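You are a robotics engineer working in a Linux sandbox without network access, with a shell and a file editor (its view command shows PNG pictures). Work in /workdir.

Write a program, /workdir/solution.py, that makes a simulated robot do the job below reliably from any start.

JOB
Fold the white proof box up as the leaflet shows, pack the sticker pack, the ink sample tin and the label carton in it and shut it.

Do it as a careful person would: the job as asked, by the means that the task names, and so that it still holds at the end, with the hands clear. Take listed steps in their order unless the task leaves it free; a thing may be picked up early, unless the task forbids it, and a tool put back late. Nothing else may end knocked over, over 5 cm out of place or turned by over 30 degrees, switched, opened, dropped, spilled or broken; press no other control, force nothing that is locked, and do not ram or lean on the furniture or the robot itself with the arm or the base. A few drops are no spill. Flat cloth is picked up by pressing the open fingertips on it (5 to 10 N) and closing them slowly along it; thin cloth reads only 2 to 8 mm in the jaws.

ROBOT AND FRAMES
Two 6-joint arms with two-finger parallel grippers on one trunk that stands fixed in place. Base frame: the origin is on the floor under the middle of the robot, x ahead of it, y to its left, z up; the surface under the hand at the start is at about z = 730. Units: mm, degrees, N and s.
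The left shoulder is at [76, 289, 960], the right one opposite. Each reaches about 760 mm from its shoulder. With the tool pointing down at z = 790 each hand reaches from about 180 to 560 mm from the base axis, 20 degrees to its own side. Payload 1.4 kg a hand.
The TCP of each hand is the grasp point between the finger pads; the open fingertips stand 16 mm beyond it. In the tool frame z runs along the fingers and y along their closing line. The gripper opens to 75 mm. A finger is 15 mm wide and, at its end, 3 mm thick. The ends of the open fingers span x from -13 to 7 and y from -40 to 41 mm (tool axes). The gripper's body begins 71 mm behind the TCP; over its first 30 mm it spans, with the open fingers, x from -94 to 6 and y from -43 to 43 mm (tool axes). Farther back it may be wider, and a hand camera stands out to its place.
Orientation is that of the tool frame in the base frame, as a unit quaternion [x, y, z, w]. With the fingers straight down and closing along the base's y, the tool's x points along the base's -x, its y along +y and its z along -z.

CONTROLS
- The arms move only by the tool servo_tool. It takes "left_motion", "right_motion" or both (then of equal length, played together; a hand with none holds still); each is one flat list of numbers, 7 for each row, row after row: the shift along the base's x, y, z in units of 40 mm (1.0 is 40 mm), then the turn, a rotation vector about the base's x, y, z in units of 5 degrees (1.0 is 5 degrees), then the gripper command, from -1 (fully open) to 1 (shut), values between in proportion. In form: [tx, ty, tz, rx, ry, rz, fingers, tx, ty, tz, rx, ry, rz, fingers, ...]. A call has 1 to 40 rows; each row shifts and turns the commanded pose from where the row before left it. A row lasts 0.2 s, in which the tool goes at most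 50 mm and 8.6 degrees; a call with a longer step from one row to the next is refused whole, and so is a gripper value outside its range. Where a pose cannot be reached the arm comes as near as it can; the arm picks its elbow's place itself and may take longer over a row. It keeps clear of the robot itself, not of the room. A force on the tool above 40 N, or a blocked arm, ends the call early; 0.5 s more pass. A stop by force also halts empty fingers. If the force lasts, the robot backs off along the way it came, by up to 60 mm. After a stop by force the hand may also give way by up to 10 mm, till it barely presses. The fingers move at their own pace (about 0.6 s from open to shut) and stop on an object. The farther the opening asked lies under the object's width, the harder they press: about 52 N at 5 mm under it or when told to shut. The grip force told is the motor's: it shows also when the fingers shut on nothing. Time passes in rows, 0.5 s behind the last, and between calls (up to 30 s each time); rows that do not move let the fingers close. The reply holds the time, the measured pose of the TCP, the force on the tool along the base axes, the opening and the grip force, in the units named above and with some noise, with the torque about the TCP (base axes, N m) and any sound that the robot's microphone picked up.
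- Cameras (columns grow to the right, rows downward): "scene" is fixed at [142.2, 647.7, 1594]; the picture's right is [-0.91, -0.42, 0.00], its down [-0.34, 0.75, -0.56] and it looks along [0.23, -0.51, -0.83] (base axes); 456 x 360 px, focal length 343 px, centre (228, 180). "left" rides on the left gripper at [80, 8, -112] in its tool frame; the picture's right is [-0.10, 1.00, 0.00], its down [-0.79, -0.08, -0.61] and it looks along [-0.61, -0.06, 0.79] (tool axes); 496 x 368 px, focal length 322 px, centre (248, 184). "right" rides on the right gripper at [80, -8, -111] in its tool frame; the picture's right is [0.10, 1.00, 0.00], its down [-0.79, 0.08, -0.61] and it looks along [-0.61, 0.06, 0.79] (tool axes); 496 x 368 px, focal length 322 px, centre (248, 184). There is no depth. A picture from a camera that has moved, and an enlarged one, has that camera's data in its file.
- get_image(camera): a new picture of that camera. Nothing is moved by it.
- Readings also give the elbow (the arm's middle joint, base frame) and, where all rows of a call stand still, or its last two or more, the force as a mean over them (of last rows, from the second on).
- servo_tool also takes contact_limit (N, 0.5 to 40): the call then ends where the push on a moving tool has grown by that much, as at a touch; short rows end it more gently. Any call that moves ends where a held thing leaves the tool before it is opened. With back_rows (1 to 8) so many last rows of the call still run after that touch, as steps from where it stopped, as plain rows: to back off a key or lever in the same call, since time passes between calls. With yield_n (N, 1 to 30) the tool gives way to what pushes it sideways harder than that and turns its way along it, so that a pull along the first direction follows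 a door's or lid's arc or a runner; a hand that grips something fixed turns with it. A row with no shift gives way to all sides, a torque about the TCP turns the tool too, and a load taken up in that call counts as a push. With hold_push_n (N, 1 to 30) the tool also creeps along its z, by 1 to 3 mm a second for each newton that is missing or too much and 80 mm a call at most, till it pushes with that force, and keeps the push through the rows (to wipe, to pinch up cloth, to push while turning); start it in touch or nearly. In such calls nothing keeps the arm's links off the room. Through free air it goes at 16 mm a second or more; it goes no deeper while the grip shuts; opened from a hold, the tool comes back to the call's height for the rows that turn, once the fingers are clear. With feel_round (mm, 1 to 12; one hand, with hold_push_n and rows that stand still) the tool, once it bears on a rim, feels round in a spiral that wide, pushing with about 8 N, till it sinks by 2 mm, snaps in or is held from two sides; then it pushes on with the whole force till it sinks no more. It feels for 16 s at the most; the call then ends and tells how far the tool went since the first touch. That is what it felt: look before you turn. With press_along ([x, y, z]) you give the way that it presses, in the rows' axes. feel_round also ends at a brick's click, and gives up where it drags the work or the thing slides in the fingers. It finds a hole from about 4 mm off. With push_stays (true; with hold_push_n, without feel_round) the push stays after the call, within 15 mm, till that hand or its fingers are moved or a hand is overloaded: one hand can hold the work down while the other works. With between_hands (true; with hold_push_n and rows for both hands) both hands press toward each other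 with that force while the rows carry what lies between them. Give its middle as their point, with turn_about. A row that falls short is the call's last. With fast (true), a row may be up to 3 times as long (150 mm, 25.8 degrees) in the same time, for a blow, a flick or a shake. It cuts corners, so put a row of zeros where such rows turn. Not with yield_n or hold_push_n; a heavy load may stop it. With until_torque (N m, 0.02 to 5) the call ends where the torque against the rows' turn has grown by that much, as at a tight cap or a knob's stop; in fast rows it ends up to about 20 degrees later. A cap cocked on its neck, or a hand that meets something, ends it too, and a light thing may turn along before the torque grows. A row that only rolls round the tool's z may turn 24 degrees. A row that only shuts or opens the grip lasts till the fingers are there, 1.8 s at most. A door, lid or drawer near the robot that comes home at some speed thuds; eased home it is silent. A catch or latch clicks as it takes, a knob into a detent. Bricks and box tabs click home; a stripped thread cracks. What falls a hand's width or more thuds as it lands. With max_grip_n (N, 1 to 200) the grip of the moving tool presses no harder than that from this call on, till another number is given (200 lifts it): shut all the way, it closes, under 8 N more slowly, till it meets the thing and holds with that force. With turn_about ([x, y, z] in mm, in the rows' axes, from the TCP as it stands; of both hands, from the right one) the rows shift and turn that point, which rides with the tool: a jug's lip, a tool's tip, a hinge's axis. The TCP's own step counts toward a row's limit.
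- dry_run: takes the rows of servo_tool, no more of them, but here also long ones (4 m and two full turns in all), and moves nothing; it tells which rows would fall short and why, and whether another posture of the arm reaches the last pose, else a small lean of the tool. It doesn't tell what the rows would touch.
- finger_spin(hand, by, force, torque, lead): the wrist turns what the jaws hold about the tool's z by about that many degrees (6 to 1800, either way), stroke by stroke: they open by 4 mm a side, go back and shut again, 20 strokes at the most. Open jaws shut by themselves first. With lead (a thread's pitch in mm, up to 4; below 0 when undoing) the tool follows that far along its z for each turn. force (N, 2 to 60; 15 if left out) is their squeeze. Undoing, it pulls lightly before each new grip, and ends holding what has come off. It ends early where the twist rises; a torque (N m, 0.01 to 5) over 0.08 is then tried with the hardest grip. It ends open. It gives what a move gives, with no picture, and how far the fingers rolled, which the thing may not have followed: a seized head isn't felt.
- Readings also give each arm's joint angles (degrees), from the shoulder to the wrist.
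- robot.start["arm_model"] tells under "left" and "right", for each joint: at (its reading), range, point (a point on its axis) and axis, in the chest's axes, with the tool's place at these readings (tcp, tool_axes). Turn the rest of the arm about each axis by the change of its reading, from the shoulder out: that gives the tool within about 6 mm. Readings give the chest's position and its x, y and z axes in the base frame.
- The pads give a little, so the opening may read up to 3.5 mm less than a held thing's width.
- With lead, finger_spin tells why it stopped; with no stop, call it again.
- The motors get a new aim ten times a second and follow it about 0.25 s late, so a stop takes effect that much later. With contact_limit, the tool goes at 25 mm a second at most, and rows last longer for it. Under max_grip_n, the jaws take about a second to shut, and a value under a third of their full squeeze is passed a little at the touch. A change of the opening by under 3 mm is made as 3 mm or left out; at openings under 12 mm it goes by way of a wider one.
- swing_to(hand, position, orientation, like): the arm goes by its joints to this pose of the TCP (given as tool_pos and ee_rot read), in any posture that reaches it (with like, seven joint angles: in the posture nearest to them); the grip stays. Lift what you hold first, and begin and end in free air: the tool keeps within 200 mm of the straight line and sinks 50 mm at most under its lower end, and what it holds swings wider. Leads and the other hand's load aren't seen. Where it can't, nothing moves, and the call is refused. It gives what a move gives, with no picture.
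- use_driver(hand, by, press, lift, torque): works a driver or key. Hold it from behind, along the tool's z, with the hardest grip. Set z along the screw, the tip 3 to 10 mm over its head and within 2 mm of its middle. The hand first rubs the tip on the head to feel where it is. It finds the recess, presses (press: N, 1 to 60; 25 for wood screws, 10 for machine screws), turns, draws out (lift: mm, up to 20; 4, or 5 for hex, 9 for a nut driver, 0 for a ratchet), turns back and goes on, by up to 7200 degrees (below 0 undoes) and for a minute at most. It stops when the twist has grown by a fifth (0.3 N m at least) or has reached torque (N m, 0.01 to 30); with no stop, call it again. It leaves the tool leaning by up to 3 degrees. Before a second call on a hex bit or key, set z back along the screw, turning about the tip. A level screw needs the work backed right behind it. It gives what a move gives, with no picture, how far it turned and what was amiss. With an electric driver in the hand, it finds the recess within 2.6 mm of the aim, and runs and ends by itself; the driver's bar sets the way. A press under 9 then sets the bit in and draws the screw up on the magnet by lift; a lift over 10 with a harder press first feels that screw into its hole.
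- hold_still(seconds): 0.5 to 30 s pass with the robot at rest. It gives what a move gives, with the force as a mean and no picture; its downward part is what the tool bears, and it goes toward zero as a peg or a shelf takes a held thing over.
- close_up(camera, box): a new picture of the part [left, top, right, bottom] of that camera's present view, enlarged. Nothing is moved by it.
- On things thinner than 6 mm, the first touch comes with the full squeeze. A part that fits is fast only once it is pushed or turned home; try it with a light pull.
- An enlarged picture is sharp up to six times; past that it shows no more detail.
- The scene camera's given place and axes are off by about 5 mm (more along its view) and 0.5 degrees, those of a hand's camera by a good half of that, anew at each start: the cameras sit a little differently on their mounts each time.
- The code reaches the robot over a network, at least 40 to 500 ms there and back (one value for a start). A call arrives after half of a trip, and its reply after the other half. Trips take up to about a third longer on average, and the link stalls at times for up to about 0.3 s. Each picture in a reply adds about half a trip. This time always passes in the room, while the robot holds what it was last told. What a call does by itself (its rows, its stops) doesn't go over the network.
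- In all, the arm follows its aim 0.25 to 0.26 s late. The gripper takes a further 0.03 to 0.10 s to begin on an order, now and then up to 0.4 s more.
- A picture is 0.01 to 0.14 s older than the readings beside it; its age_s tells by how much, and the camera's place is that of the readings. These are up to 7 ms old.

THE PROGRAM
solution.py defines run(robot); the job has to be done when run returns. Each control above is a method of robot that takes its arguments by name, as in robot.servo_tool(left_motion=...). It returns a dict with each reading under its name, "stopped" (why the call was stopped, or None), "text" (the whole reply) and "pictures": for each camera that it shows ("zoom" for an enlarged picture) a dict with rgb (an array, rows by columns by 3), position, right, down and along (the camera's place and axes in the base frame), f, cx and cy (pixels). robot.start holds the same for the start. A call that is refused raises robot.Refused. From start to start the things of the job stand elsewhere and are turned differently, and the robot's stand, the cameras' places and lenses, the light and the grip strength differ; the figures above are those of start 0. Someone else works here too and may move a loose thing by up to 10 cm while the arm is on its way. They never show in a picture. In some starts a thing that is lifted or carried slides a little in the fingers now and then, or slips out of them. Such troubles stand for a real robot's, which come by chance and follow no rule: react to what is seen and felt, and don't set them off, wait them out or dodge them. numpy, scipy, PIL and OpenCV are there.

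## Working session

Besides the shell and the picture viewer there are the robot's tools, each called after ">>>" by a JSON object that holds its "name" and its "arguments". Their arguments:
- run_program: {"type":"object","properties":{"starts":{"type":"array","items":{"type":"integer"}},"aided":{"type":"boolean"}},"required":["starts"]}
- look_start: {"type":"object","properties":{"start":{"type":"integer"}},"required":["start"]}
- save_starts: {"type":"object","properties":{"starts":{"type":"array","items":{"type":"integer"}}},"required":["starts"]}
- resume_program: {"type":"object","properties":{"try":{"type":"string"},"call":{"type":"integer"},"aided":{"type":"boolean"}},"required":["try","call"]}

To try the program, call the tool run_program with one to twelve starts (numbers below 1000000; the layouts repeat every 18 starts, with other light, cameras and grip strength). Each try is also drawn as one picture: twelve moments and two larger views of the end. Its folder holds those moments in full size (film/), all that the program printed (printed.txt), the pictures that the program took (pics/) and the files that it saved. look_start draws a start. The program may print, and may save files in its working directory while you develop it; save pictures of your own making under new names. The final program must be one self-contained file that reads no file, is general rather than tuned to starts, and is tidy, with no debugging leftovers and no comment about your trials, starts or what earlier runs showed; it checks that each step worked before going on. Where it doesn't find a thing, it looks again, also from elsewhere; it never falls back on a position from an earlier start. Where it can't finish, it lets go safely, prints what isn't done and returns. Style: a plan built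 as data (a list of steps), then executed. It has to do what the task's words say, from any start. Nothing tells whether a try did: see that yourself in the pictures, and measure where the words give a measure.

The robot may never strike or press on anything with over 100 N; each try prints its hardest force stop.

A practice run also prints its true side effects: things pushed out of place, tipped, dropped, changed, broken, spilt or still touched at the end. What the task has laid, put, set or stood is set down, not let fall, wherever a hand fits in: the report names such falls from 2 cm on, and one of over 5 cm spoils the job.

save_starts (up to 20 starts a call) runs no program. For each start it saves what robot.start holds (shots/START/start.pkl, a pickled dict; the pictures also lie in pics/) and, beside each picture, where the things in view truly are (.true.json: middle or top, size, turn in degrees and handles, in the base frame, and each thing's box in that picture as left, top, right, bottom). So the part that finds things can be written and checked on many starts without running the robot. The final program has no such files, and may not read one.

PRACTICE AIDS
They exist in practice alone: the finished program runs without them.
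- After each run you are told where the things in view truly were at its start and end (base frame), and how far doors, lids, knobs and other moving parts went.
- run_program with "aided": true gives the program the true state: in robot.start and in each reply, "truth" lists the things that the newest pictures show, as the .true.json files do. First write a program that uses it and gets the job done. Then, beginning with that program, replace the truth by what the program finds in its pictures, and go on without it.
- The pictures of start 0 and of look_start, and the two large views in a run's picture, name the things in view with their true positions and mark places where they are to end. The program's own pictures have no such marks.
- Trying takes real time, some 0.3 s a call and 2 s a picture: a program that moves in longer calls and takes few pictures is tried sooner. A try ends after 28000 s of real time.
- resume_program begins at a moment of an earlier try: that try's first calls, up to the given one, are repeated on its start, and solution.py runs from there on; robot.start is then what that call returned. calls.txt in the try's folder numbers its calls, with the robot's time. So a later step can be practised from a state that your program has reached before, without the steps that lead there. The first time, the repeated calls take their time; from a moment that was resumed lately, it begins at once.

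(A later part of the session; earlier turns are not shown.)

>>> {"name": "run_program", "arguments": {"starts": [36,37,38,39,40,41,42,43,44,45,46,47], "aided": true}}

```text
start 36: the program ran to its end; ended at 2755 s after 1438 calls; force stops 1, the hardest at 40 N; side effects: none; picture: runs/104_start36/film.png
truly, at the start (base frame, mm): white proof box middle [344.0, 166.0, 731.0], turned 32.0 degrees; sticker pack middle [461.0, -77.0, 749.0], turned -172.0 degrees; white proof box inside top [343.0, 167.0, 733.0], turned 32.0 degrees; ink sample tin middle [464.0, -165.0, 753.0], turned -175.0 degrees; label carton middle [480.0, -254.0, 752.0], turned -179.0 degrees; proofs board middle [469.0, -170.0, 737.0], turned -175.0 degrees; white proof box left side middle [245.0, 104.0, 731.0], turned to 0.0 degrees (shut 90.0, open 0.0); white proof box left front ear middle [305.0, 9.0, 731.0], turned to -0.0 degrees (shut 90.0, open 0.0); white proof box inner wall middle [433.0, 23.0, 731.0], turned to -0.0 degrees (shut 90.0, open 0.0); white proof box wall top middle [418.0, 47.0, 731.0], turned to -0.0 degrees (shut 90.0, open 0.0); white proof box front wall middle [403.0, 71.0, 731.0], turned to -0.0 degrees (shut 90.0, open 0.0); white proof box left back ear middle [186.0, 198.0, 731.0], turned to 0.0 degrees (shut 90.0, open 0.0); white proof box back wall middle [285.0, 260.0, 731.0], turned to -0.0 degrees (shut 90.0, open 0.0); white proof box right side middle [443.0, 228.0, 731.0], turned to -0.0 degrees (shut 90.0, open 0.0); white proof box right front ear middle [502.0, 132.0, 731.0], turned to -0.0 degrees (shut 90.0, open 0.0); white proof box right back ear middle [384.0, 322.0, 731.0], turned to 0.0 degrees (shut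 90.0, open 0.0)
truly, at the end (base frame, mm): white proof box middle [390.0, 121.0, 731.0], turned 0.0 degrees; sticker pack middle [357.0, 149.0, 743.0], turned 180.0 degrees; white proof box inside top [389.0, 122.0, 733.0], turned 0.0 degrees; ink sample tin middle [445.0, 148.0, 747.0], turned 118.0 degrees; label carton middle [406.0, 92.0, 746.0], turned 180.0 degrees; proofs board middle [469.0, -170.0, 737.0], turned -175.0 degrees; white proof box left back ear middle [325.0, 202.0, 757.0], turned to 91.8 degrees (shut 90.0, open 0.0); white proof box back wall middle [389.0, 208.0, 757.0], turned to 88.5 degrees (shut 90.0, open 0.0); white proof box right back ear middle [453.0, 204.0, 757.0], turned to 90.4 degrees (shut 90.0, open 0.0); white proof box left lid wing middle [302.0, 124.0, 759.0], turned to 87.9 degrees (shut 90.0, open 0.0); white proof box left side middle [298.0, 120.0, 757.0], turned to 89.6 degrees (shut 90.0, open 0.0); white proof box lid middle [389.0, 127.0, 778.0], turned to 93.8 degrees (shut 90.0, open 0.0); white proof box wall top middle [390.0, 37.0, 782.0], turned to 84.8 degrees (shut 90.0, open 0.0); white proof box left front ear middle [328.0, 37.0, 757.0], turned to 89.6 degrees (shut 90.0, open 0.0); white proof box front wall middle [390.0, 34.0, 757.0], turned to 89.4 degrees (shut 90.0, open 0.0); white proof box inner wall middle [390.0, 41.0, 758.0], turned to 94.4 degrees (shut 90.0, open 0.0)
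truly, parts that move: white proof box left side turns from 90 (shut) to 0 (open) degrees: 0 at the start, 0 to 144.1 on the way, 89.6 at the end; white proof box left front ear turns from 90 (shut) to 0 (open) degrees: -0 at the start, -22.3 to 151.2 on the way, 89.6 at the end; white proof box inner wall turns from 90 (shut) to 0 (open) degrees: -0 at the start, -1.5 to 124.2 on the way, 94.4 at the end; white proof box wall top turns from 90 (shut) to 0 (open) degrees: -0 at the start, -4.5 to 85.9 on the way, 84.8 at the end; white proof box front wall turns from 90 (shut) to 0 (open) degrees: -0 at the start, -1.3 to 92.2 on the way, 89.4 at the end; white proof box left back ear turns from 90 (shut) to 0 (open) degrees: 0 at the start, -22.3 to 157.4 on the way, 91.8 at the end; white proof box back wall turns from 90 (shut) to 0 (open) degrees: -0 at the start, -1 to 90.7 on the way, 88.5 at the end; white proof box right side turns from 90 (shut) to 0 (open) degrees: -0 at the start, -0 to 147.9 on the way, 89.6 at the end

start 37: the program ran to its end; ended at 2325 s after 1134 calls; force stops 0; side effects: none; picture: runs/104_start37/film.png
truly, at the start (base frame, mm): white proof box middle [367.0, 178.0, 731.0], turned -17.0 degrees; sticker pack middle [481.0, -272.0, 749.0], turned 86.0 degrees; white proof box inside top [368.0, 180.0, 733.0], turned -17.0 degrees; ink sample tin middle [394.0, -257.0, 753.0], turned 83.0 degrees; label carton middle [304.0, -255.0, 752.0], turned 79.0 degrees; white proof box front wall middle [335.0, 71.0, 731.0], turned to -0.0 degrees (shut 90.0, open 0.0); white proof box wall top middle [327.0, 44.0, 731.0], turned to -0.0 degrees (shut 90.0, open 0.0); proofs board middle [389.0, -261.0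, 737.0], turned 83.0 degrees; white proof box inner wall middle [319.0, 17.0, 731.0], turned to -0.0 degrees (shut 90.0, open 0.0); white proof box left front ear middle [223.0, 104.0, 731.0], turned to -0.0 degrees (shut 90.0, open 0.0); white proof box right front ear middle [446.0, 37.0, 731.0], turned to -0.0 degrees (shut 90.0, open 0.0); white proof box left side middle [255.0, 211.0, 731.0], turned to 0.0 degrees (shut 90.0, open 0.0); white proof box right side middle [479.0, 145.0, 731.0], turned to 0.0 degrees (shut 90.0, open 0.0); white proof box back wall middle [399.0, 285.0, 731.0], turned to -0.0 degrees (shut 90.0, open 0.0); white proof box left back ear middle [287.0, 318.0, 731.0], turned to 0.0 degrees (shut 90.0, open 0.0); white proof box right back ear middle [511.0, 251.0, 731.0], turned to 0.0 degrees (shut 90.0, open 0.0)
truly, at the end (base frame, mm): white proof box middle [370.0, 129.0, 731.0], turned -8.0 degrees; sticker pack middle [345.0, 167.0, 743.0], turned 173.0 degrees; white proof box inside top [371.0, 131.0, 733.0], turned -8.0 degrees; ink sample tin middle [420.0, 152.0, 747.0], turned -125.0 degrees; label carton middle [381.0, 99.0, 746.0], turned -7.0 degrees; white proof box lid flap middle [398.0, 331.0, 919.0], turned to 52.5 degrees (shut 90.0, open 0.0); white proof box left lid wing middle [305.0, 294.0, 843.0], turned to 89.5 degrees (shut 90.0, open 0.0); white proof box lid middle [393.0, 297.0, 830.0], turned to 25.0 degrees (shut 90.0, open 0.0); proofs board middle [389.0, -261.0, 737.0], turned 83.0 degrees; white proof box right lid wing middle [478.0, 271.0, 842.0], turned to 87.8 degrees (shut 90.0, open 0.0); white proof box left back ear middle [319.0, 223.0, 757.0], turned to 84.4 degrees (shut 90.0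, open 0.0); white proof box back wall middle [385.0, 236.0, 746.0], turned to 34.2 degrees (shut 90.0, open 0.0); white proof box right back ear middle [445.0, 203.0, 756.0], turned to 90.1 degrees (shut 90.0, open 0.0); white proof box left side middle [279.0, 141.0, 757.0], turned to 89.2 degrees (shut 90.0, open 0.0); white proof box right side middle [461.0, 117.0, 757.0], turned to 90.1 degrees (shut 90.0, open 0.0); white proof box wall top middle [359.0, 46.0, 782.0], turned to 89.0 degrees (shut 90.0, open 0.0)
truly, parts that move: white proof box front wall turns from 90 (shut) to 0 (open) degrees: -0 at the start, -0.1 to 94.8 on the way, 89.4 at the end; white proof box wall top turns from 90 (shut) to 0 (open) degrees: -0 at the start, -0.3 to 90.1 on the way, 89 at the end; white proof box inner wall turns from 90 (shut) to 0 (open) degrees: -0 at the start, -0 to 123 on the way, 90.1 at the end; white proof box left front ear turns from 90 (shut) to 0 (open) degrees: -0 at the start, -8 to 151.3 on the way, 89.6 at the end; white proof box right front ear turns from 90 (shut) to 0 (open) degrees: -0 at the start, -13.2 to 151.4 on the way, 89.6 at the end; white proof box left side turns from 90 (shut) to 0 (open) degrees: 0 at the start, 0 to 138.4 on the way, 89.2 at the end; white proof box right side turns from 90 (shut) to 0 (open) degrees: 0 at the start, 0 to 142.4 on the way, 90.1 at the end; white proof box back wall turns from 90 (shut) to 0 (open) degrees: -0 at the start, -1.1 to 35.4 on the way, 34.2 at the end

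start 38: the program ran to its end; ended at 1276 s after 643 calls; force stops 0; side effects: none; picture: runs/104_start38/film.png
truly, at the start (base frame, mm): white proof box middle [322.0, 91.0, 731.0], turned -19.0 degrees; sticker pack middle [495.0, -217.0, 749.0], turned 105.0 degrees; white proof box inside top [323.0, 93.0, 733.0], turned -19.0 degrees; ink sample tin middle [408.0, -229.0, 753.0], turned 102.0 degrees; label carton middle [322.0, -256.0, 752.0], turned 98.0 degrees; white proof box left side middle [212.0, 130.0, 731.0], turned to 0.0 degrees (shut 90.0, open 0.0); white proof box front wall middle [285.0, -14.0, 731.0], turned to -0.0 degrees (shut 90.0, open 0.0); proofs board middle [404.0, -235.0, 737.0], turned 102.0 degrees; white proof box wall top middle [276.0, -41.0, 731.0], turned to -0.0 degrees (shut 90.0, open 0.0); white proof box inner wall middle [266.0, -67.0, 731.0], turned to -0.0 degrees (shut 90.0, open 0.0); white proof box back wall middle [360.0, 197.0, 731.0], turned to -0.0 degrees (shut 90.0, open 0.0); white proof box left back ear middle [250.0, 235.0, 731.0], turned to 0.0 degrees (shut 90.0, open 0.0); white proof box right side middle [432.0, 52.0, 731.0], turned to 0.0 degrees (shut 90.0, open 0.0); white proof box right front ear middle [395.0, -54.0, 731.0], turned to -0.0 degrees (shut 90.0, open 0.0); white proof box right back ear middle [469.0, 157.0, 731.0], turned to 0.0 degrees (shut 90.0, open 0.0); white proof box lid middle [395.0, 297.0, 731.0], turned to 0.0 degrees (shut 90.0, open 0.0)
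truly, at the end (base frame, mm): white proof box middle [425.0, 191.0, 732.0], turned -21.0 degrees; sticker pack middle [495.0, -217.0, 749.0], turned 105.0 degrees; white proof box inside top [426.0, 193.0, 733.0], turned -21.0 degrees; ink sample tin middle [408.0, -229.0, 753.0], turned 102.0 degrees; label carton middle [322.0, -256.0, 752.0], turned 98.0 degrees; white proof box left back ear middle [392.0, 292.0, 761.0], turned to 94.1 degrees (shut 90.0, open 0.0); white proof box left side middle [336.0, 226.0, 756.0], turned to 80.7 degrees (shut 90.0, open 0.0); white proof box back wall middle [466.0, 296.0, 732.0], turned to -0.0 degrees (shut 90.0, open 0.0); white proof box left front ear middle [333.0, 138.0, 761.0], turned to 88.9 degrees (shut 90.0, open 0.0); white proof box right back ear middle [526.0, 243.0, 765.0], turned to 87.9 degrees (shut 90.0, open 0.0); white proof box inner wall middle [382.0, 79.0, 805.0], turned to 12.4 degrees (shut 90.0, open 0.0); white proof box wall top middle [384.0, 86.0, 778.0], turned to 3.4 degrees (shut 90.0, open 0.0); white proof box front wall middle [389.0, 99.0, 753.0], turned to 60.1 degrees (shut 90.0, open 0.0); white proof box right side middle [519.0, 155.0, 755.0], turned to 68.2 degrees (shut 90.0, open 0.0); white proof box right front ear middle [464.0, 87.0, 766.0], turned to 90.4 degrees (shut 90.0, open 0.0); white proof box lid middle [504.0, 395.0, 731.0], turned to 0.0 degrees (shut 90.0, open 0.0)
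truly, parts that move: white proof box left side turns from 90 (shut) to 0 (open) degrees: 0 at the start, 0 to 134.2 on the way, 80.7 at the end; white proof box front wall turns from 90 (shut) to 0 (open) degrees: -0 at the start, -3.3 to 107.7 on the way, 60.1 at the end; white proof box wall top turns from 90 (shut) to 0 (open) degrees: -0 at the start, -0.2 to 13.1 on the way, 3.4 at the end; white proof box inner wall turns from 90 (shut) to 0 (open) degrees: -0 at the start, -0 to 39.9 on the way, 12.4 at the end; white proof box back wall turns from 90 (shut) to 0 (open) degrees: -0 at the start, -1.5 to 0.1 on the way, -0 at the end; white proof box left back ear turns from 90 (shut) to 0 (open) degrees: 0 at the start, -0.1 to 157.4 on the way, 94.1 at the end; white proof box right side turns from 90 (shut) to 0 (open) degrees: 0 at the start, 0 to 141.6 on the way, 68.2 at the end; white proof box right front ear turns from 90 (shut) to 0 (open) degrees: -0 at the start, -11.4 to 151.1 on the way, 90.4 at the end

start 39: the program ran to its end; ended at 2261 s after 1098 calls; force stops 0; side effects: none; picture: runs/104_start39/film.png
truly, at the start (base frame, mm): white proof box middle [504.0, 132.0, 731.0], turned -34.0 degrees; sticker pack middle [485.0, -334.0, 749.0], turned -37.0 degrees; white proof box inside top [505.0, 133.0, 733.0], turned -34.0 degrees; ink sample tin middle [546.0, -270.0, 753.0], turned -40.0 degrees; label carton middle [597.0, -196.0, 752.0], turned -44.0 degrees; white proof box left front ear middle [345.0, 103.0, 731.0], turned to -0.0 degrees (shut 90.0, open 0.0); white proof box inner wall middle [411.0, -8.0, 731.0], turned to 0.0 degrees (shut 90.0, open 0.0); white proof box wall top middle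 [426.0, 15.0, 731.0], turned to -0.0 degrees (shut 90.0, open 0.0); white proof box front wall middle [442.0, 38.0, 731.0], turned to -0.0 degrees (shut 90.0, open 0.0); white proof box left side middle [407.0, 196.0, 731.0], turned to 0.0 degrees (shut 90.0, open 0.0); proofs board middle [545.0, -263.0, 737.0], turned -40.0 degrees; white proof box right front ear middle [539.0, -27.0, 731.0], turned to -0.0 degrees (shut 90.0, open 0.0); white proof box left back ear middle [469.0, 289.0, 731.0], turned to 0.0 degrees (shut 90.0, open 0.0); white proof box right side middle [601.0, 67.0, 731.0], turned to 0.0 degrees (shut 90.0, open 0.0); white proof box back wall middle [566.0, 225.0, 731.0], turned to -0.0 degrees (shut 90.0, open 0.0)
truly, at the end (base frame, mm): white proof box middle [453.0, 35.0, 731.0], turned 8.0 degrees; white proof box inside top [452.0, 37.0, 733.0], turned 8.0 degrees; ink sample tin middle [497.0, 67.0, 747.0], turned -29.0 degrees; label carton middle [469.0, 8.0, 746.0], turned 8.0 degrees; proofs board middle [545.0, -263.0, 737.0], turned -40.0 degrees; white proof box wall top middle [464.0, -48.0, 782.0], turned to 81.9 degrees (shut 90.0, open 0.0); white proof box front wall middle [464.0, -51.0, 757.0], turned to 89.5 degrees (shut 90.0, open 0.0); white proof box inner wall middle [463.0, -44.0, 758.0], turned to 97.2 degrees (shut 90.0, open 0.0); white proof box left side middle [362.0, 23.0, 757.0], turned to 89.5 degrees (shut 90.0, open 0.0); white proof box left lid wing middle [365.0, 26.0, 759.0], turned to 87.9 degrees (shut 90.0, open 0.0); white proof box left back ear middle [378.0, 109.0, 757.0], turned to 89.6 degrees (shut 90.0, open 0.0); white proof box back wall middle [441.0, 121.0, 757.0], turned to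 89.7 degrees (shut 90.0, open 0.0); white proof box lid middle [452.0, 40.0, 778.0], turned to 92.6 degrees (shut 90.0, open 0.0); white proof box right back ear middle [505.0, 126.0, 757.0], turned to 89.6 degrees (shut 90.0, open 0.0)
truly, parts that move: white proof box left front ear turns from 90 (shut) to 0 (open) degrees: -0 at the start, -13.4 to 151.5 on the way, 89.6 at the end; white proof box inner wall turns from 90 (shut) to 0 (open) degrees: 0 at the start, 0 to 121.3 on the way, 97.2 at the end; white proof box wall top turns from 90 (shut) to 0 (open) degrees: -0 at the start, -0.2 to 82.2 on the way, 81.9 at the end; white proof box front wall turns from 90 (shut) to 0 (open) degrees: -0 at the start, -2.5 to 91 on the way, 89.5 at the end; white proof box left side turns from 90 (shut) to 0 (open) degrees: 0 at the start, 0 to 141 on the way, 89.5 at the end; white proof box right front ear turns from 90 (shut) to 0 (open) degrees: -0 at the start, -27.8 to 151.2 on the way, 89.6 at the end; white proof box left back ear turns from 90 (shut) to 0 (open) degrees: 0 at the start, -13.3 to 156.7 on the way, 89.6 at the end; white proof box right side turns from 90 (shut) to 0 (open) degrees: 0 at the start, 0 to 148 on the way, 89.5 at the end

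start 40: the program ran to its end; ended at 2843 s after 1751 calls; force stops 2, the hardest at 40 N; side effects: proof box is still touched; proof box inner is still touched; proof box lid is still touched; picture: runs/104_start40/film.png
truly, at the start (base frame, mm): white proof box middle [451.0, 147.0, 731.0], turned -10.0 degrees; sticker pack middle [724.0, -247.0, 749.0], turned 71.0 degrees; white proof box inside top [451.0, 149.0, 733.0], turned -10.0 degrees; ink sample tin middle [645.0, -210.0, 753.0], turned 68.0 degrees; label carton middle [558.0, -185.0, 752.0], turned 64.0 degrees; white proof box left side middle [336.0, 167.0, 731.0], turned to 0.0 degrees (shut 90.0, open 0.0); white proof box left back ear middle [355.0, 277.0, 731.0], turned to 0.0 degrees (shut 90.0, open 0.0); white proof box left front ear middle [317.0, 56.0, 731.0], turned to -0.0 degrees (shut 90.0, open 0.0); white proof box back wall middle [470.0, 257.0, 731.0], turned to -0.0 degrees (shut 90.0, open 0.0); white proof box front wall middle [432.0, 37.0, 731.0], turned to -0.0 degrees (shut 90.0, open 0.0); white proof box wall top middle [427.0, 9.0, 731.0], turned to -0.0 degrees (shut 90.0, open 0.0); white proof box inner wall middle [422.0, -19.0, 731.0], turned to -0.0 degrees (shut 90.0, open 0.0); white proof box right side middle [566.0, 127.0, 731.0], turned to 0.0 degrees (shut 90.0, open 0.0); white proof box left lid wing middle [384.0, 384.0, 731.0], turned to 0.0 degrees (shut 90.0, open 0.0); white proof box lid middle [489.0, 362.0, 731.0], turned to 0.0 degrees (shut 90.0, open 0.0); white proof box right back ear middle [585.0, 236.0, 731.0], turned to 0.0 degrees (shut 90.0, open 0.0)
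truly, at the end (base frame, mm): white proof box middle [422.0, 122.0, 731.0], turned -22.0 degrees; sticker pack middle [724.0, -247.0, 749.0], turned 71.0 degrees; white proof box inside top [423.0, 124.0, 733.0], turned -22.0 degrees; ink sample tin middle [645.0, -210.0, 753.0], turned 68.0 degrees; label carton middle [558.0, -185.0, 752.0], turned 64.0 degrees; white proof box left front ear middle [321.0, 71.0, 766.0], turned to 84.0 degrees (shut 90.0, open 0.0); white proof box wall top middle [383.0, 27.0, 782.0], turned to 4.7 degrees (shut 90.0, open 0.0); white proof box front wall middle [386.0, 35.0, 755.0], turned to 71.4 degrees (shut 90.0, open 0.0); white proof box inner wall middle [382.0, 26.0, 810.0], turned to 13.6 degrees (shut 90.0, open 0.0); white proof box back wall middle [465.0, 226.0, 731.0], turned to -0.0 degrees (shut 90.0, open 0.0); white proof box right back ear middle [523.0, 172.0, 765.0], turned to 88.4 degrees (shut 90.0, open 0.0); white proof box left back ear middle [385.0, 227.0, 765.0], turned to 90.7 degrees (shut 90.0, open 0.0); white proof box left side middle [329.0, 161.0, 755.0], turned to 67.8 degrees (shut 90.0, open 0.0); white proof box right side middle [515.0, 84.0, 755.0], turned to 69.5 degrees (shut 90.0, open 0.0); white proof box right front ear middle [458.0, 18.0, 765.0], turned to 90.7 degrees (shut 90.0, open 0.0); white proof box lid middle [506.0, 324.0, 731.0], turned to 0.0 degrees (shut 90.0, open 0.0)
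truly, parts that move: white proof box left side turns from 90 (shut) to 0 (open) degrees: 0 at the start, 0 to 138.3 on the way, 67.8 at the end; white proof box left back ear turns from 90 (shut) to 0 (open) degrees: 0 at the start, -7.7 to 157.1 on the way, 90.7 at the end; white proof box left front ear turns from 90 (shut) to 0 (open) degrees: -0 at the start, -7.8 to 151 on the way, 84 at the end; white proof box back wall turns from 90 (shut) to 0 (open) degrees: -0 at the start, -1.5 to 0.2 on the way, -0 at the end; white proof box front wall turns from 90 (shut) to 0 (open) degrees: -0 at the start, -1.1 to 109.2 on the way, 71.4 at the end; white proof box wall top turns from 90 (shut) to 0 (open) degrees: -0 at the start, -3.4 to 14.4 on the way, 4.7 at the end; white proof box inner wall turns from 90 (shut) to 0 (open) degrees: -0 at the start, -2.1 to 45.4 on the way, 13.6 at the end; white proof box right side turns from 90 (shut) to 0 (open) degrees: 0 at the start, 0 to 143 on the way, 69.5 at the end

start 41: the program ran to its end; ended at 1176 s after 586 calls; force stops 1, the hardest at 40 N; side effects: none; picture: runs/104_start41/film.png
truly, at the start (base frame, mm): white proof box middle [410.0, 108.0, 731.0], turned -23.0 degrees; sticker pack middle [542.0, -231.0, 749.0], turned 101.0 degrees; white proof box inside top [411.0, 110.0, 733.0], turned -23.0 degrees; ink sample tin middle [454.0, -239.0, 753.0], turned 98.0 degrees; label carton middle [366.0, -262.0, 752.0], turned 94.0 degrees; white proof box left front ear middle [259.0, 51.0, 731.0], turned to -0.0 degrees (shut 90.0, open 0.0); white proof box front wall middle [366.0, 6.0, 731.0], turned to -0.0 degrees (shut 90.0, open 0.0); white proof box left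 side middle [303.0, 154.0, 731.0], turned to 0.0 degrees (shut 90.0, open 0.0); white proof box wall top middle [355.0, -21.0, 731.0], turned to -0.0 degrees (shut 90.0, open 0.0); proofs board middle [450.0, -245.0, 737.0], turned 98.0 degrees; white proof box inner wall middle [344.0, -46.0, 731.0], turned to -0.0 degrees (shut 90.0, open 0.0); white proof box left back ear middle [347.0, 256.0, 731.0], turned to 0.0 degrees (shut 90.0, open 0.0); white proof box right front ear middle [473.0, -41.0, 731.0], turned to -0.0 degrees (shut 90.0, open 0.0); white proof box back wall middle [454.0, 211.0, 731.0], turned to -0.0 degrees (shut 90.0, open 0.0); white proof box right side middle [517.0, 62.0, 731.0], turned to 0.0 degrees (shut 90.0, open 0.0); white proof box right back ear middle [561.0, 164.0, 731.0], turned to 0.0 degrees (shut 90.0, open 0.0)
truly, at the end (base frame, mm): white proof box middle [423.0, 250.0, 732.0], turned -17.0 degrees; sticker pack middle [542.0, -231.0, 749.0], turned 101.0 degrees; white proof box inside top [424.0, 251.0, 733.0], turned -17.0 degrees; ink sample tin middle [454.0, -239.0, 753.0], turned 98.0 degrees; label carton middle [366.0, -262.0, 752.0], turned 94.0 degrees; white proof box left back ear middle [383.0, 347.0, 760.0], turned to 94.1 degrees (shut 90.0, open 0.0); white proof box left side middle [333.0, 277.0, 757.0], turned to 83.4 degrees (shut 90.0, open 0.0); white proof box right back ear middle [517.0, 308.0, 764.0], turned to 90.1 degrees (shut 90.0, open 0.0); white proof box back wall middle [456.0, 357.0, 732.0], turned to 0.0 degrees (shut 90.0, open 0.0); white proof box left front ear middle [336.0, 188.0, 760.0], turned to 88.6 degrees (shut 90.0, open 0.0); white proof box inner wall middle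 [387.0, 132.0, 804.0], turned to 13.2 degrees (shut 90.0, open 0.0); white proof box wall top middle [390.0, 140.0, 777.0], turned to 1.3 degrees (shut 90.0, open 0.0); white proof box right side middle [518.0, 221.0, 755.0], turned to 71.7 degrees (shut 90.0, open 0.0); white proof box front wall middle [394.0, 154.0, 753.0], turned to 58.6 degrees (shut 90.0, open 0.0); white proof box right front ear middle [467.0, 149.0, 764.0], turned to 90.6 degrees (shut 90.0, open 0.0); white proof box lid middle [487.0, 458.0, 731.0], turned to -0.0 degrees (shut 90.0, open 0.0)
truly, parts that move: white proof box left front ear turns from 90 (shut) to 0 (open) degrees: -0 at the start, -19.4 to 148.3 on the way, 88.6 at the end; white proof box front wall turns from 90 (shut) to 0 (open) degrees: -0 at the start, -3.7 to 105.1 on the way, 58.6 at the end; white proof box left side turns from 90 (shut) to 0 (open) degrees: 0 at the start, 0 to 143 on the way, 83.4 at the end; white proof box wall top turns from 90 (shut) to 0 (open) degrees: -0 at the start, -0.5 to 11.5 on the way, 1.3 at the end; white proof box inner wall turns from 90 (shut) to 0 (open) degrees: -0 at the start, -0 to 45.2 on the way, 13.2 at the end; white proof box left back ear turns from 90 (shut) to 0 (open) degrees: 0 at the start, -19.4 to 157.3 on the way, 94.1 at the end; white proof box right front ear turns from 90 (shut) to 0 (open) degrees: -0 at the start, -28.8 to 151.3 on the way, 90.6 at the end; white proof box back wall turns from 90 (shut) to 0 (open) degrees: -0 at the start, -1.5 to 0.8 on the way, 0 at the end

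start 42: the program ran to its end; ended at 2001 s after 1061 calls; force stops 1, the hardest at 40 N; side effects: none; picture: runs/104_start42/film.png
truly, at the start (base frame, mm): white proof box middle [366.0, 137.0, 731.0], turned 0.0 degrees; sticker pack middle [417.0, -124.0, 749.0], turned -167.0 degrees; white proof box inside top [366.0, 138.0, 733.0], turned 0.0 degrees; ink sample tin middle [428.0, -211.0, 753.0], turned -170.0 degrees; label carton middle [453.0, -298.0, 752.0], turned -174.0 degrees; white proof box front wall middle [366.0, 25.0, 731.0], turned to -0.0 degrees (shut 90.0, open 0.0); white proof box left front ear middle [250.0, 24.0, 731.0], turned to -0.0 degrees (shut 90.0, open 0.0); white proof box left side middle [250.0, 137.0, 731.0], turned to 0.0 degrees (shut 90.0, open 0.0); white proof box wall top middle [366.0, -3.0, 731.0], turned to -0.0 degrees (shut 90.0, open 0.0); white proof box inner wall middle [366.0, -31.0, 731.0], turned to -0.0 degrees (shut 90.0, open 0.0); white proof box right front ear middle [483.0, 24.0, 731.0], turned to -0.0 degrees (shut 90.0, open 0.0); white proof box right side middle [483.0, 137.0, 731.0], turned to 0.0 degrees (shut 90.0, open 0.0); white proof box back wall middle [367.0, 249.0, 731.0], turned to -0.0 degrees (shut 90.0, open 0.0); white proof box left back ear middle [250.0, 248.0, 731.0], turned to 0.0 degrees (shut 90.0, open 0.0); white proof box right back ear middle [483.0, 248.0, 731.0], turned to 0.0 degrees (shut 90.0, open 0.0); proofs board middle [434.0, -215.0, 737.0], turned -170.0 degrees
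truly, at the end (base frame, mm): white proof box middle [382.0, 117.0, 731.0], turned 16.0 degrees; sticker pack middle [341.0, 138.0, 743.0], turned -164.0 degrees; white proof box inside top [382.0, 118.0, 733.0], turned 16.0 degrees; ink sample tin middle [414.0, 154.0, 747.0], turned -152.0 degrees; label carton middle [399.0, 91.0, 746.0], turned -164.0 degrees; proofs board middle [434.0, -215.0, 737.0], turned -170.0 degrees; white proof box back wall middle [359.0, 201.0, 757.0], turned to 88.0 degrees (shut 90.0, open 0.0); white proof box right back ear middle [421.0, 213.0, 757.0], turned to 91.5 degrees (shut 90.0, open 0.0); white proof box left back ear middle [299.0, 178.0, 756.0], turned to 93.4 degrees (shut 90.0, open 0.0); white proof box lid middle [380.0, 123.0, 778.0], turned to 94.3 degrees (shut 90.0, open 0.0); white proof box left front ear middle [345.0, 20.0, 756.0], turned to 89.6 degrees (shut 90.0, open 0.0); white proof box right lid wing middle [465.0, 144.0, 759.0], turned to 87.9 degrees (shut 90.0, open 0.0); white proof box right side middle [470.0, 141.0, 757.0], turned to 89.7 degrees (shut 90.0, open 0.0); white proof box wall top middle [405.0, 36.0, 781.0], turned to 91.0 degrees (shut 90.0, open 0.0); white proof box left side middle [294.0, 92.0, 757.0], turned to 90.7 degrees (shut 90.0, open 0.0); white proof box front wall middle [405.0, 33.0, 757.0], turned to 89.4 degrees (shut 90.0, open 0.0)
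truly, parts that move: white proof box front wall turns from 90 (shut) to 0 (open) degrees: -0 at the start, -2.6 to 90.7 on the way, 89.4 at the end; white proof box left front ear turns from 90 (shut) to 0 (open) degrees: -0 at the start, -12.3 to 151.8 on the way, 89.6 at the end; white proof box left side turns from 90 (shut) to 0 (open) degrees: 0 at the start, 0 to 140.4 on the way, 90.7 at the end; white proof box wall top turns from 90 (shut) to 0 (open) degrees: -0 at the start, -0.4 to 92.6 on the way, 91 at the end; white proof box inner wall turns from 90 (shut) to 0 (open) degrees: -0 at the start, -0 to 127.4 on the way, 88.2 at the end; white proof box right front ear turns from 90 (shut) to 0 (open) degrees: -0 at the start, -27.8 to 140.6 on the way, 90 at the end; white proof box right side turns from 90 (shut) to 0 (open) degrees: 0 at the start, 0 to 147.6 on the way, 89.7 at the end; white proof box back wall turns from 90 (shut) to 0 (open) degrees: -0 at the start, -1.5 to 90.8 on the way, 88 at the end

start 43: the program ran to its end; ended at 2222 s after 1205 calls; force stops 0; side effects: none; picture: runs/104_start43/film.png
truly, at the start (base frame, mm): white proof box middle [381.0, 82.0, 731.0], turned -11.0 degrees; sticker pack middle [390.0, -270.0, 749.0], turned 167.0 degrees; white proof box inside top [381.0, 84.0, 733.0], turned -11.0 degrees; ink sample tin middle [361.0, -353.0, 753.0], turned 164.0 degrees; label carton middle [344.0, -442.0, 752.0], turned 160.0 degrees; proofs board middle [364.0, -359.0, 737.0], turned 164.0 degrees; white proof box left front ear middle [245.0, -6.0, 731.0], turned to -0.0 degrees (shut 90.0, open 0.0); white proof box left side middle [266.0, 105.0, 731.0], turned to 0.0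 degrees (shut 90.0, open 0.0); white proof box front wall middle [359.0, -28.0, 731.0], turned to -0.0 degrees (shut 90.0, open 0.0); white proof box wall top middle [354.0, -55.0, 731.0], turned to -0.0 degrees (shut 90.0, open 0.0); white proof box inner wall middle [348.0, -83.0, 731.0], turned to -0.0 degrees (shut 90.0, open 0.0); white proof box left back ear middle [288.0, 214.0, 731.0], turned to 0.0 degrees (shut 90.0, open 0.0); white proof box right front ear middle [474.0, -51.0, 731.0], turned to -0.0 degrees (shut 90.0, open 0.0); white proof box back wall middle [402.0, 192.0, 731.0], turned to -0.0 degrees (shut 90.0, open 0.0); white proof box right side middle [495.0, 60.0, 731.0], turned to 0.0 degrees (shut 90.0, open 0.0); white proof box right back ear middle [517.0, 169.0, 731.0], turned to 0.0 degrees (shut 90.0, open 0.0)
truly, at the end (base frame, mm): white proof box middle [356.0, 120.0, 731.0], turned -8.0 degrees; sticker pack middle [324.0, 154.0, 743.0], turned 172.0 degrees; white proof box inside top [356.0, 122.0, 733.0], turned -8.0 degrees; ink sample tin middle [408.0, 138.0, 747.0], turned -27.0 degrees; white proof box lid flap middle [387.0, 326.0, 917.0], turned to 52.1 degrees (shut 90.0, open 0.0); white proof box left lid wing middle [292.0, 288.0, 842.0], turned to 87.0 degrees (shut 90.0, open 0.0); white proof box lid middle [382.0, 290.0, 829.0], turned to 23.1 degrees (shut 90.0, open 0.0); proofs board middle [364.0, -359.0, 737.0], turned 164.0 degrees; white proof box right lid wing middle [464.0, 263.0, 842.0], turned to 94.4 degrees (shut 90.0, open 0.0); white proof box left back ear middle [305.0, 213.0, 757.0], turned to 87.1 degrees (shut 90.0, open 0.0); white proof box back wall middle [372.0, 226.0, 746.0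], turned to 34.4 degrees (shut 90.0, open 0.0); white proof box right back ear middle [431.0, 193.0, 757.0], turned to 90.2 degrees (shut 90.0, open 0.0); white proof box left side middle [265.0, 134.0, 757.0], turned to 89.0 degrees (shut 90.0, open 0.0); white proof box right side middle [447.0, 106.0, 757.0], turned to 89.8 degrees (shut 90.0, open 0.0); white proof box wall top middle [344.0, 37.0, 782.0], turned to 86.2 degrees (shut 90.0, open 0.0); white proof box front wall middle [343.0, 34.0, 757.0], turned to 89.4 degrees (shut 90.0, open 0.0)
truly, parts that move: white proof box left front ear turns from 90 (shut) to 0 (open) degrees: -0 at the start, -9 to 151.4 on the way, 89.6 at the end; white proof box left side turns from 90 (shut) to 0 (open) degrees: 0 at the start, 0 to 138.9 on the way, 89 at the end; white proof box front wall turns from 90 (shut) to 0 (open) degrees: -0 at the start, -1.2 to 94.3 on the way, 89.4 at the end; white proof box wall top turns from 90 (shut) to 0 (open) degrees: -0 at the start, -3.3 to 86.9 on the way, 86.2 at the end; white proof box inner wall turns from 90 (shut) to 0 (open) degrees: -0 at the start, -0 to 125.7 on the way, 93 at the end; white proof box left back ear turns from 90 (shut) to 0 (open) degrees: 0 at the start, -9 to 157.2 on the way, 87.1 at the end; white proof box right front ear turns from 90 (shut) to 0 (open) degrees: -0 at the start, -23.3 to 151.2 on the way, 89.6 at the end; white proof box back wall turns from 90 (shut) to 0 (open) degrees: -0 at the start, -1.4 to 35.2 on the way, 34.4 at the end

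start 44: the program ran to its end; ended at 2125 s after 1032 calls; force stops 2, the hardest at 40 N; side effects: none; picture: runs/104_start44/film.png
truly, at the start (base frame, mm): white proof box middle [425.0, 293.0, 731.0], turned 5.0 degrees; sticker pack middle [408.0, -102.0, 749.0], turned 131.0 degrees; white proof box inside top [425.0, 295.0, 733.0], turned 5.0 degrees; ink sample tin middle [336.0, -153.0, 753.0], turned 128.0 degrees; label carton middle [271.0, -215.0, 752.0], turned 124.0 degrees; white proof box left front ear middle [319.0, 171.0, 731.0], turned to -0.0 degrees (shut 90.0, open 0.0); white proof box left side middle [309.0, 283.0, 731.0], turned to 0.0 degrees (shut 90.0, open 0.0); white proof box front wall middle [435.0, 182.0, 731.0], turned to -0.0 degrees (shut 90.0, open 0.0); proofs board middle [335.0, -160.0, 737.0], turned 128.0 degrees; white proof box wall top middle [437.0, 153.0, 731.0], turned to -0.0 degrees (shut 90.0, open 0.0); white proof box inner wall middle [440.0, 126.0, 731.0], turned to -0.0 degrees (shut 90.0, open 0.0); white proof box left back ear middle [300.0, 394.0, 731.0], turned to 0.0 degrees (shut 90.0, open 0.0); white proof box back wall middle [416.0, 404.0, 731.0], turned to -0.0 degrees (shut 90.0, open 0.0); white proof box right front ear middle [551.0, 191.0, 731.0], turned to -0.0 degrees (shut 90.0, open 0.0); white proof box right side middle [541.0, 303.0, 731.0], turned to 0.0 degrees (shut 90.0, open 0.0); white proof box right back ear middle [532.0, 414.0, 731.0], turned to 0.0 degrees (shut 90.0, open 0.0)
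truly, at the end (base frame, mm): white proof box middle [385.0, 119.0, 731.0], turned 0.0 degrees; sticker pack middle [349.0, 151.0, 743.0], turned -180.0 degrees; white proof box inside top [385.0, 121.0, 733.0], turned 0.0 degrees; ink sample tin middle [431.0, 149.0, 747.0], turned 92.0 degrees; proofs board middle [335.0, -160.0, 737.0], turned 128.0 degrees; white proof box left back ear middle [322.0, 202.0, 756.0], turned to 90.6 degrees (shut 90.0, open 0.0); white proof box back wall middle [385.0, 206.0, 757.0], turned to 89.6 degrees (shut 90.0, open 0.0); white proof box right back ear middle [449.0, 202.0, 757.0], turned to 89.6 degrees (shut 90.0, open 0.0); white proof box left lid wing middle [297.0, 122.0, 759.0], turned to 88.0 degrees (shut 90.0, open 0.0); white proof box lid middle [385.0, 124.0, 778.0], turned to 92.7 degrees (shut 90.0, open 0.0); white proof box left side middle [293.0, 120.0, 757.0], turned to 90.5 degrees (shut 90.0, open 0.0); white proof box wall top middle [384.0, 36.0, 782.0], turned to 88.4 degrees (shut 90.0, open 0.0); white proof box left front ear middle [322.0, 36.0, 756.0], turned to 89.6 degrees (shut 90.0, open 0.0); white proof box front wall middle [384.0, 32.0, 757.0], turned to 89.4 degrees (shut 90.0, open 0.0); white proof box inner wall middle [384.0, 39.0, 757.0], turned to 90.7 degrees (shut 90.0, open 0.0); white proof box right lid wing middle [472.0, 121.0, 759.0], turned to 90.0 degrees (shut 90.0, open 0.0)
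truly, parts that move: white proof box left front ear turns from 90 (shut) to 0 (open) degrees: -0 at the start, -13.9 to 151.2 on the way, 89.6 at the end; white proof box left side turns from 90 (shut) to 0 (open) degrees: 0 at the start, 0 to 141.2 on the way, 90.5 at the end; white proof box front wall turns from 90 (shut) to 0 (open) degrees: -0 at the start, -1.3 to 93.3 on the way, 89.4 at the end; white proof box wall top turns from 90 (shut) to 0 (open) degrees: -0 at the start, -0.3 to 90.2 on the way, 88.4 at the end; white proof box inner wall turns from 90 (shut) to 0 (open) degrees: -0 at the start, -0 to 127.6 on the way, 90.7 at the end; white proof box left back ear turns from 90 (shut) to 0 (open) degrees: 0 at the start, -13.8 to 156.6 on the way, 90.6 at the end; white proof box back wall turns from 90 (shut) to 0 (open) degrees: -0 at the start, -1 to 90.5 on the way, 89.6 at the end; white proof box right front ear turns from 90 (shut) to 0 (open) degrees: -0 at the start, -9.2 to 149.1 on the way, 89.6 at the end

start 45: the program ran to its end; ended at 2179 s after 1113 calls; force stops 0; side effects: none; picture: runs/104_start45/film.png
truly, at the start (base frame, mm): white proof box middle [474.0, 153.0, 731.0], turned -15.0 degrees; sticker pack middle [500.0, -378.0, 749.0], turned 29.0 degrees; ink sample tin middle [466.0, -297.0, 753.0], turned 26.0 degrees; label carton middle [419.0, -220.0, 752.0], turned 22.0 degrees; white proof box left front ear middle [333.0, 74.0, 731.0], turned to -0.0 degrees (shut 90.0, open 0.0); proofs board middle [460.0, -294.0, 737.0], turned 26.0 degrees; white proof box wall top middle [439.0, 17.0, 731.0], turned to -0.0 degrees (shut 90.0, open 0.0); white proof box front wall middle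 [446.0, 45.0, 731.0], turned to -0.0 degrees (shut 90.0, open 0.0); white proof box left side middle [362.0, 182.0, 731.0], turned to 0.0 degrees (shut 90.0, open 0.0); white proof box inner wall middle [432.0, -10.0, 731.0], turned to -0.0 degrees (shut 90.0, open 0.0); white proof box left back ear middle [390.0, 290.0, 731.0], turned to 0.0 degrees (shut 90.0, open 0.0); white proof box right front ear middle [559.0, 14.0, 731.0], turned to -0.0 degrees (shut 90.0, open 0.0); white proof box back wall middle [503.0, 261.0, 731.0], turned to -0.0 degrees (shut 90.0, open 0.0); white proof box right side middle [587.0, 123.0, 731.0], turned to 0.0 degrees (shut 90.0, open 0.0); white proof box left lid wing middle [428.0, 394.0, 731.0], turned to 0.0 degrees (shut 90.0, open 0.0); white proof box lid middle [530.0, 364.0, 731.0], turned to 0.0 degrees (shut 90.0, open 0.0)
truly, at the end (base frame, mm): white proof box middle [428.0, 108.0, 731.0], turned 12.0 degrees; white proof box inside top [428.0, 109.0, 733.0], turned 12.0 degrees; proofs board middle [460.0, -294.0, 737.0], turned 26.0 degrees; white proof box left back ear middle [349.0, 175.0, 757.0], turned to 91.1 degrees (shut 90.0, open 0.0); white proof box back wall middle [410.0, 193.0, 757.0], turned to 87.6 degrees (shut 90.0, open 0.0); white proof box right back ear middle [473.0, 203.0, 757.0], turned to 89.5 degrees (shut 90.0, open 0.0); white proof box lid middle [427.0, 115.0, 781.0], turned to 92.5 degrees (shut 90.0, open 0.0); white proof box left lid wing middle [343.0, 93.0, 762.0], turned to 93.5 degrees (shut 90.0, open 0.0); white proof box wall top middle [446.0, 26.0, 782.0], turned to 89.8 degrees (shut 90.0, open 0.0); white proof box left side middle [339.0, 89.0, 757.0], turned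 to 89.9 degrees (shut 90.0, open 0.0); white proof box front wall middle [446.0, 23.0, 757.0], turned to 89.4 degrees (shut 90.0, open 0.0); white proof box inner wall middle [445.0, 30.0, 757.0], turned to 89.4 degrees (shut 90.0, open 0.0); white proof box right lid wing middle [511.0, 129.0, 762.0], turned to 94.2 degrees (shut 90.0, open 0.0); white proof box right side middle [518.0, 127.0, 757.0], turned to 89.5 degrees (shut 90.0, open 0.0)
truly, parts that move: white proof box left front ear turns from 90 (shut) to 0 (open) degrees: -0 at the start, -12.1 to 151.6 on the way, 89.6 at the end; white proof box wall top turns from 90 (shut) to 0 (open) degrees: -0 at the start, -0.3 to 91.5 on the way, 89.8 at the end; white proof box front wall turns from 90 (shut) to 0 (open) degrees: -0 at the start, -3.2 to 93 on the way, 89.4 at the end; white proof box left side turns from 90 (shut) to 0 (open) degrees: 0 at the start, 0 to 140.5 on the way, 89.9 at the end; white proof box inner wall turns from 90 (shut) to 0 (open) degrees: -0 at the start, -0 to 125.7 on the way, 89.4 at the end; white proof box left back ear turns from 90 (shut) to 0 (open) degrees: 0 at the start, -12.1 to 157.7 on the way, 91.1 at the end; white proof box right front ear turns from 90 (shut) to 0 (open) degrees: -0 at the start, -26.4 to 148.3 on the way, 89.6 at the end; white proof box back wall turns from 90 (shut) to 0 (open) degrees: -0 at the start, -0.6 to 90.7 on the way, 87.6 at the end

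start 46: the program ran to its end; ended at 1800 s after 801 calls; force stops 0; side effects: none; picture: runs/104_start46/film.png
truly, at the start (base frame, mm): white proof box middle [382.0, 142.0, 731.0], turned 3.0 degrees; sticker pack middle [514.0, -198.0, 749.0], turned 161.0 degrees; white proof box inside top [382.0, 144.0, 733.0], turned 3.0 degrees; ink sample tin middle [476.0, -277.0, 753.0], turned 158.0 degrees; label carton middle [450.0, -364.0, 752.0], turned 154.0 degrees; white proof box left front ear middle [272.0, 23.0, 731.0], turned to -0.0 degrees (shut 90.0, open 0.0); white proof box front wall middle [389.0, 31.0, 731.0], turned to -0.0 degrees (shut 90.0, open 0.0); white proof box wall top middle [390.0, 3.0, 731.0], turned to -0.0 degrees (shut 90.0, open 0.0); white proof box left side middle [265.0, 135.0, 731.0], turned to -0.0 degrees (shut 90.0, open 0.0); white proof box inner wall middle [392.0, -25.0, 731.0], turned to -0.0 degrees (shut 90.0, open 0.0); proofs board middle [479.0, -284.0, 737.0], turned 158.0 degrees; white proof box right front ear middle [505.0, 37.0, 731.0], turned to -0.0 degrees (shut 90.0, open 0.0); white proof box right side middle [498.0, 150.0, 731.0], turned to 0.0 degrees (shut 90.0, open 0.0); white proof box back wall middle [375.0, 254.0, 731.0], turned to -0.0 degrees (shut 90.0, open 0.0); white proof box right back ear middle [491.0, 261.0, 731.0], turned to 0.0 degrees (shut 90.0, open 0.0); white proof box left lid wing middle [262.0, 357.0, 731.0], turned to 0.0 degrees (shut 90.0, open 0.0)
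truly, at the end (base frame, mm): white proof box middle [382.0, 203.0, 732.0], turned 0.0 degrees; sticker pack middle [514.0, -198.0, 749.0], turned 161.0 degrees; white proof box inside top [382.0, 205.0, 733.0], turned 0.0 degrees; ink sample tin middle [476.0, -277.0, 753.0], turned 158.0 degrees; label carton middle [450.0, -364.0, 752.0], turned 154.0 degrees; white proof box left back ear middle [315.0, 286.0, 760.0], turned to 88.9 degrees (shut 90.0, open 0.0); white proof box left side middle [287.0, 202.0, 756.0], turned to 82.2 degrees (shut 90.0, open 0.0); white proof box right back ear middle [448.0, 287.0, 760.0], turned to 89.3 degrees (shut 90.0, open 0.0); white proof box back wall middle [382.0, 315.0, 731.0], turned to -0.0 degrees (shut 90.0, open 0.0); white proof box inner wall middle [383.0, 95.0, 802.0], turned to 34.0 degrees (shut 90.0, open 0.0); white proof box right side middle [477.0, 204.0, 756.0], turned to 83.0 degrees (shut 90.0, open 0.0); white proof box left front ear middle [317.0, 120.0, 760.0], turned to 90.7 degrees (shut 90.0, open 0.0); white proof box wall top middle [383.0, 87.0, 776.0], turned to 21.3 degrees (shut 90.0, open 0.0); white proof box front wall middle [383.0, 102.0, 752.0], turned to 55.0 degrees (shut 90.0, open 0.0); white proof box right front ear middle [448.0, 120.0, 760.0], turned to 90.2 degrees (shut 90.0, open 0.0); white proof box lid middle [381.0, 421.0, 731.0], turned to 0.0 degrees (shut 90.0, open 0.0)
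truly, parts that move: white proof box left front ear turns from 90 (shut) to 0 (open) degrees: -0 at the start, -2.9 to 151.5 on the way, 90.7 at the end; white proof box front wall turns from 90 (shut) to 0 (open) degrees: -0 at the start, -0.4 to 95.8 on the way, 55 at the end; white proof box wall top turns from 90 (shut) to 0 (open) degrees: -0 at the start, -3.7 to 41 on the way, 21.3 at the end; white proof box left side turns from 90 (shut) to 0 (open) degrees: -0 at the start, -0 to 132.2 on the way, 82.2 at the end; white proof box inner wall turns from 90 (shut) to 0 (open) degrees: -0 at the start, -1.3 to 60.2 on the way, 34 at the end; white proof box right front ear turns from 90 (shut) to 0 (open) degrees: -0 at the start, -27.8 to 150.8 on the way, 90.2 at the end; white proof box right side turns from 90 (shut) to 0 (open) degrees: 0 at the start, 0 to 147.6 on the way, 83 at the end; white proof box back wall turns from 90 (shut) to 0 (open) degrees: -0 at the start, -1.3 to 0.1 on the way, -0 at the end

start 47: the program ran to its end; ended at 1176 s after 590 calls; force stops 0; side effects: none; picture: runs/104_start47/film.png
truly, at the start (base frame, mm): white proof box middle [343.0, 19.0, 731.0], turned 6.0 degrees; sticker pack middle [424.0, -231.0, 749.0], turned -158.0 degrees; white proof box inside top [343.0, 20.0, 733.0], turned 6.0 degrees; ink sample tin middle [447.0, -316.0, 753.0], turned -161.0 degrees; label carton middle [485.0, -399.0, 752.0], turned -165.0 degrees; white proof box left side middle [227.0, 7.0, 731.0], turned to 0.0 degrees (shut 90.0, open 0.0); white proof box left back ear middle [216.0, 117.0, 731.0], turned to 0.0 degrees (shut 90.0, open 0.0); white proof box back wall middle [331.0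, 130.0, 731.0], turned to -0.0 degrees (shut 90.0, open 0.0); white proof box left front ear middle [239.0, -105.0, 731.0], turned to -0.0 degrees (shut 90.0, open 0.0); white proof box front wall middle [354.0, -93.0, 731.0], turned to -0.0 degrees (shut 90.0, open 0.0); white proof box wall top middle [357.0, -121.0, 731.0], turned to -0.0 degrees (shut 90.0, open 0.0); white proof box right side middle [459.0, 31.0, 731.0], turned to 0.0 degrees (shut 90.0, open 0.0); proofs board middle [454.0, -319.0, 737.0], turned -161.0 degrees; white proof box inner wall middle [360.0, -149.0, 731.0], turned to -0.0 degrees (shut 90.0, open 0.0); white proof box right back ear middle [447.0, 141.0, 731.0], turned to 0.0 degrees (shut 90.0, open 0.0); white proof box left lid wing middle [214.0, 228.0, 731.0], turned to 0.0 degrees (shut 90.0, open 0.0)
truly, at the end (base frame, mm): white proof box middle [421.0, 177.0, 732.0], turned -19.0 degrees; sticker pack middle [424.0, -231.0, 749.0], turned -158.0 degrees; white proof box inside top [422.0, 179.0, 733.0], turned -19.0 degrees; ink sample tin middle [447.0, -316.0, 753.0], turned -161.0 degrees; label carton middle [485.0, -399.0, 752.0], turned -165.0 degrees; white proof box left back ear middle [377.0, 282.0, 766.0], turned to 88.2 degrees (shut 90.0, open 0.0); white proof box left side middle [325.0, 211.0, 755.0], turned to 66.2 degrees (shut 90.0, open 0.0); white proof box right back ear middle [518.0, 232.0, 764.0], turned to 88.3 degrees (shut 90.0, open 0.0); white proof box back wall middle [458.0, 283.0, 731.0], turned to -0.0 degrees (shut 90.0, open 0.0); white proof box left front ear middle [323.0, 123.0, 766.0], turned to 89.7 degrees (shut 90.0, open 0.0); white proof box inner wall middle [380.0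, 60.0, 803.0], turned to 17.2 degrees (shut 90.0, open 0.0); white proof box wall top middle [383.0, 67.0, 776.0], turned to 3.5 degrees (shut 90.0, open 0.0); white proof box right side middle [516.0, 144.0, 755.0], turned to 70.5 degrees (shut 90.0, open 0.0); white proof box front wall middle [388.0, 82.0, 752.0], turned to 55.8 degrees (shut 90.0, open 0.0); white proof box right front ear middle [462.0, 75.0, 765.0], turned to 90.3 degrees (shut 90.0, open 0.0); white proof box lid middle [493.0, 383.0, 731.0], turned to -0.0 degrees (shut 90.0, open 0.0)
truly, parts that move: white proof box left side turns from 90 (shut) to 0 (open) degrees: 0 at the start, 0 to 138 on the way, 66.2 at the end; white proof box left back ear turns from 90 (shut) to 0 (open) degrees: 0 at the start, -5.1 to 157.4 on the way, 88.2 at the end; white proof box back wall turns from 90 (shut) to 0 (open) degrees: -0 at the start, -1.3 to 0.1 on the way, -0 at the end; white proof box left front ear turns from 90 (shut) to 0 (open) degrees: -0 at the start, -4.9 to 150.7 on the way, 89.7 at the end; white proof box front wall turns from 90 (shut) to 0 (open) degrees: -0 at the start, -0.6 to 103.8 on the way, 55.8 at the end; white proof box wall top turns from 90 (shut) to 0 (open) degrees: -0 at the start, -2 to 13.3 on the way, 3.5 at the end; white proof box right side turns from 90 (shut) to 0 (open) degrees: 0 at the start, 0 to 145.9 on the way, 70.5 at the end; white proof box inner wall turns from 90 (shut) to 0 (open) degrees: -0 at the start, -0 to 61.9 on the way, 17.2 at the end
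```

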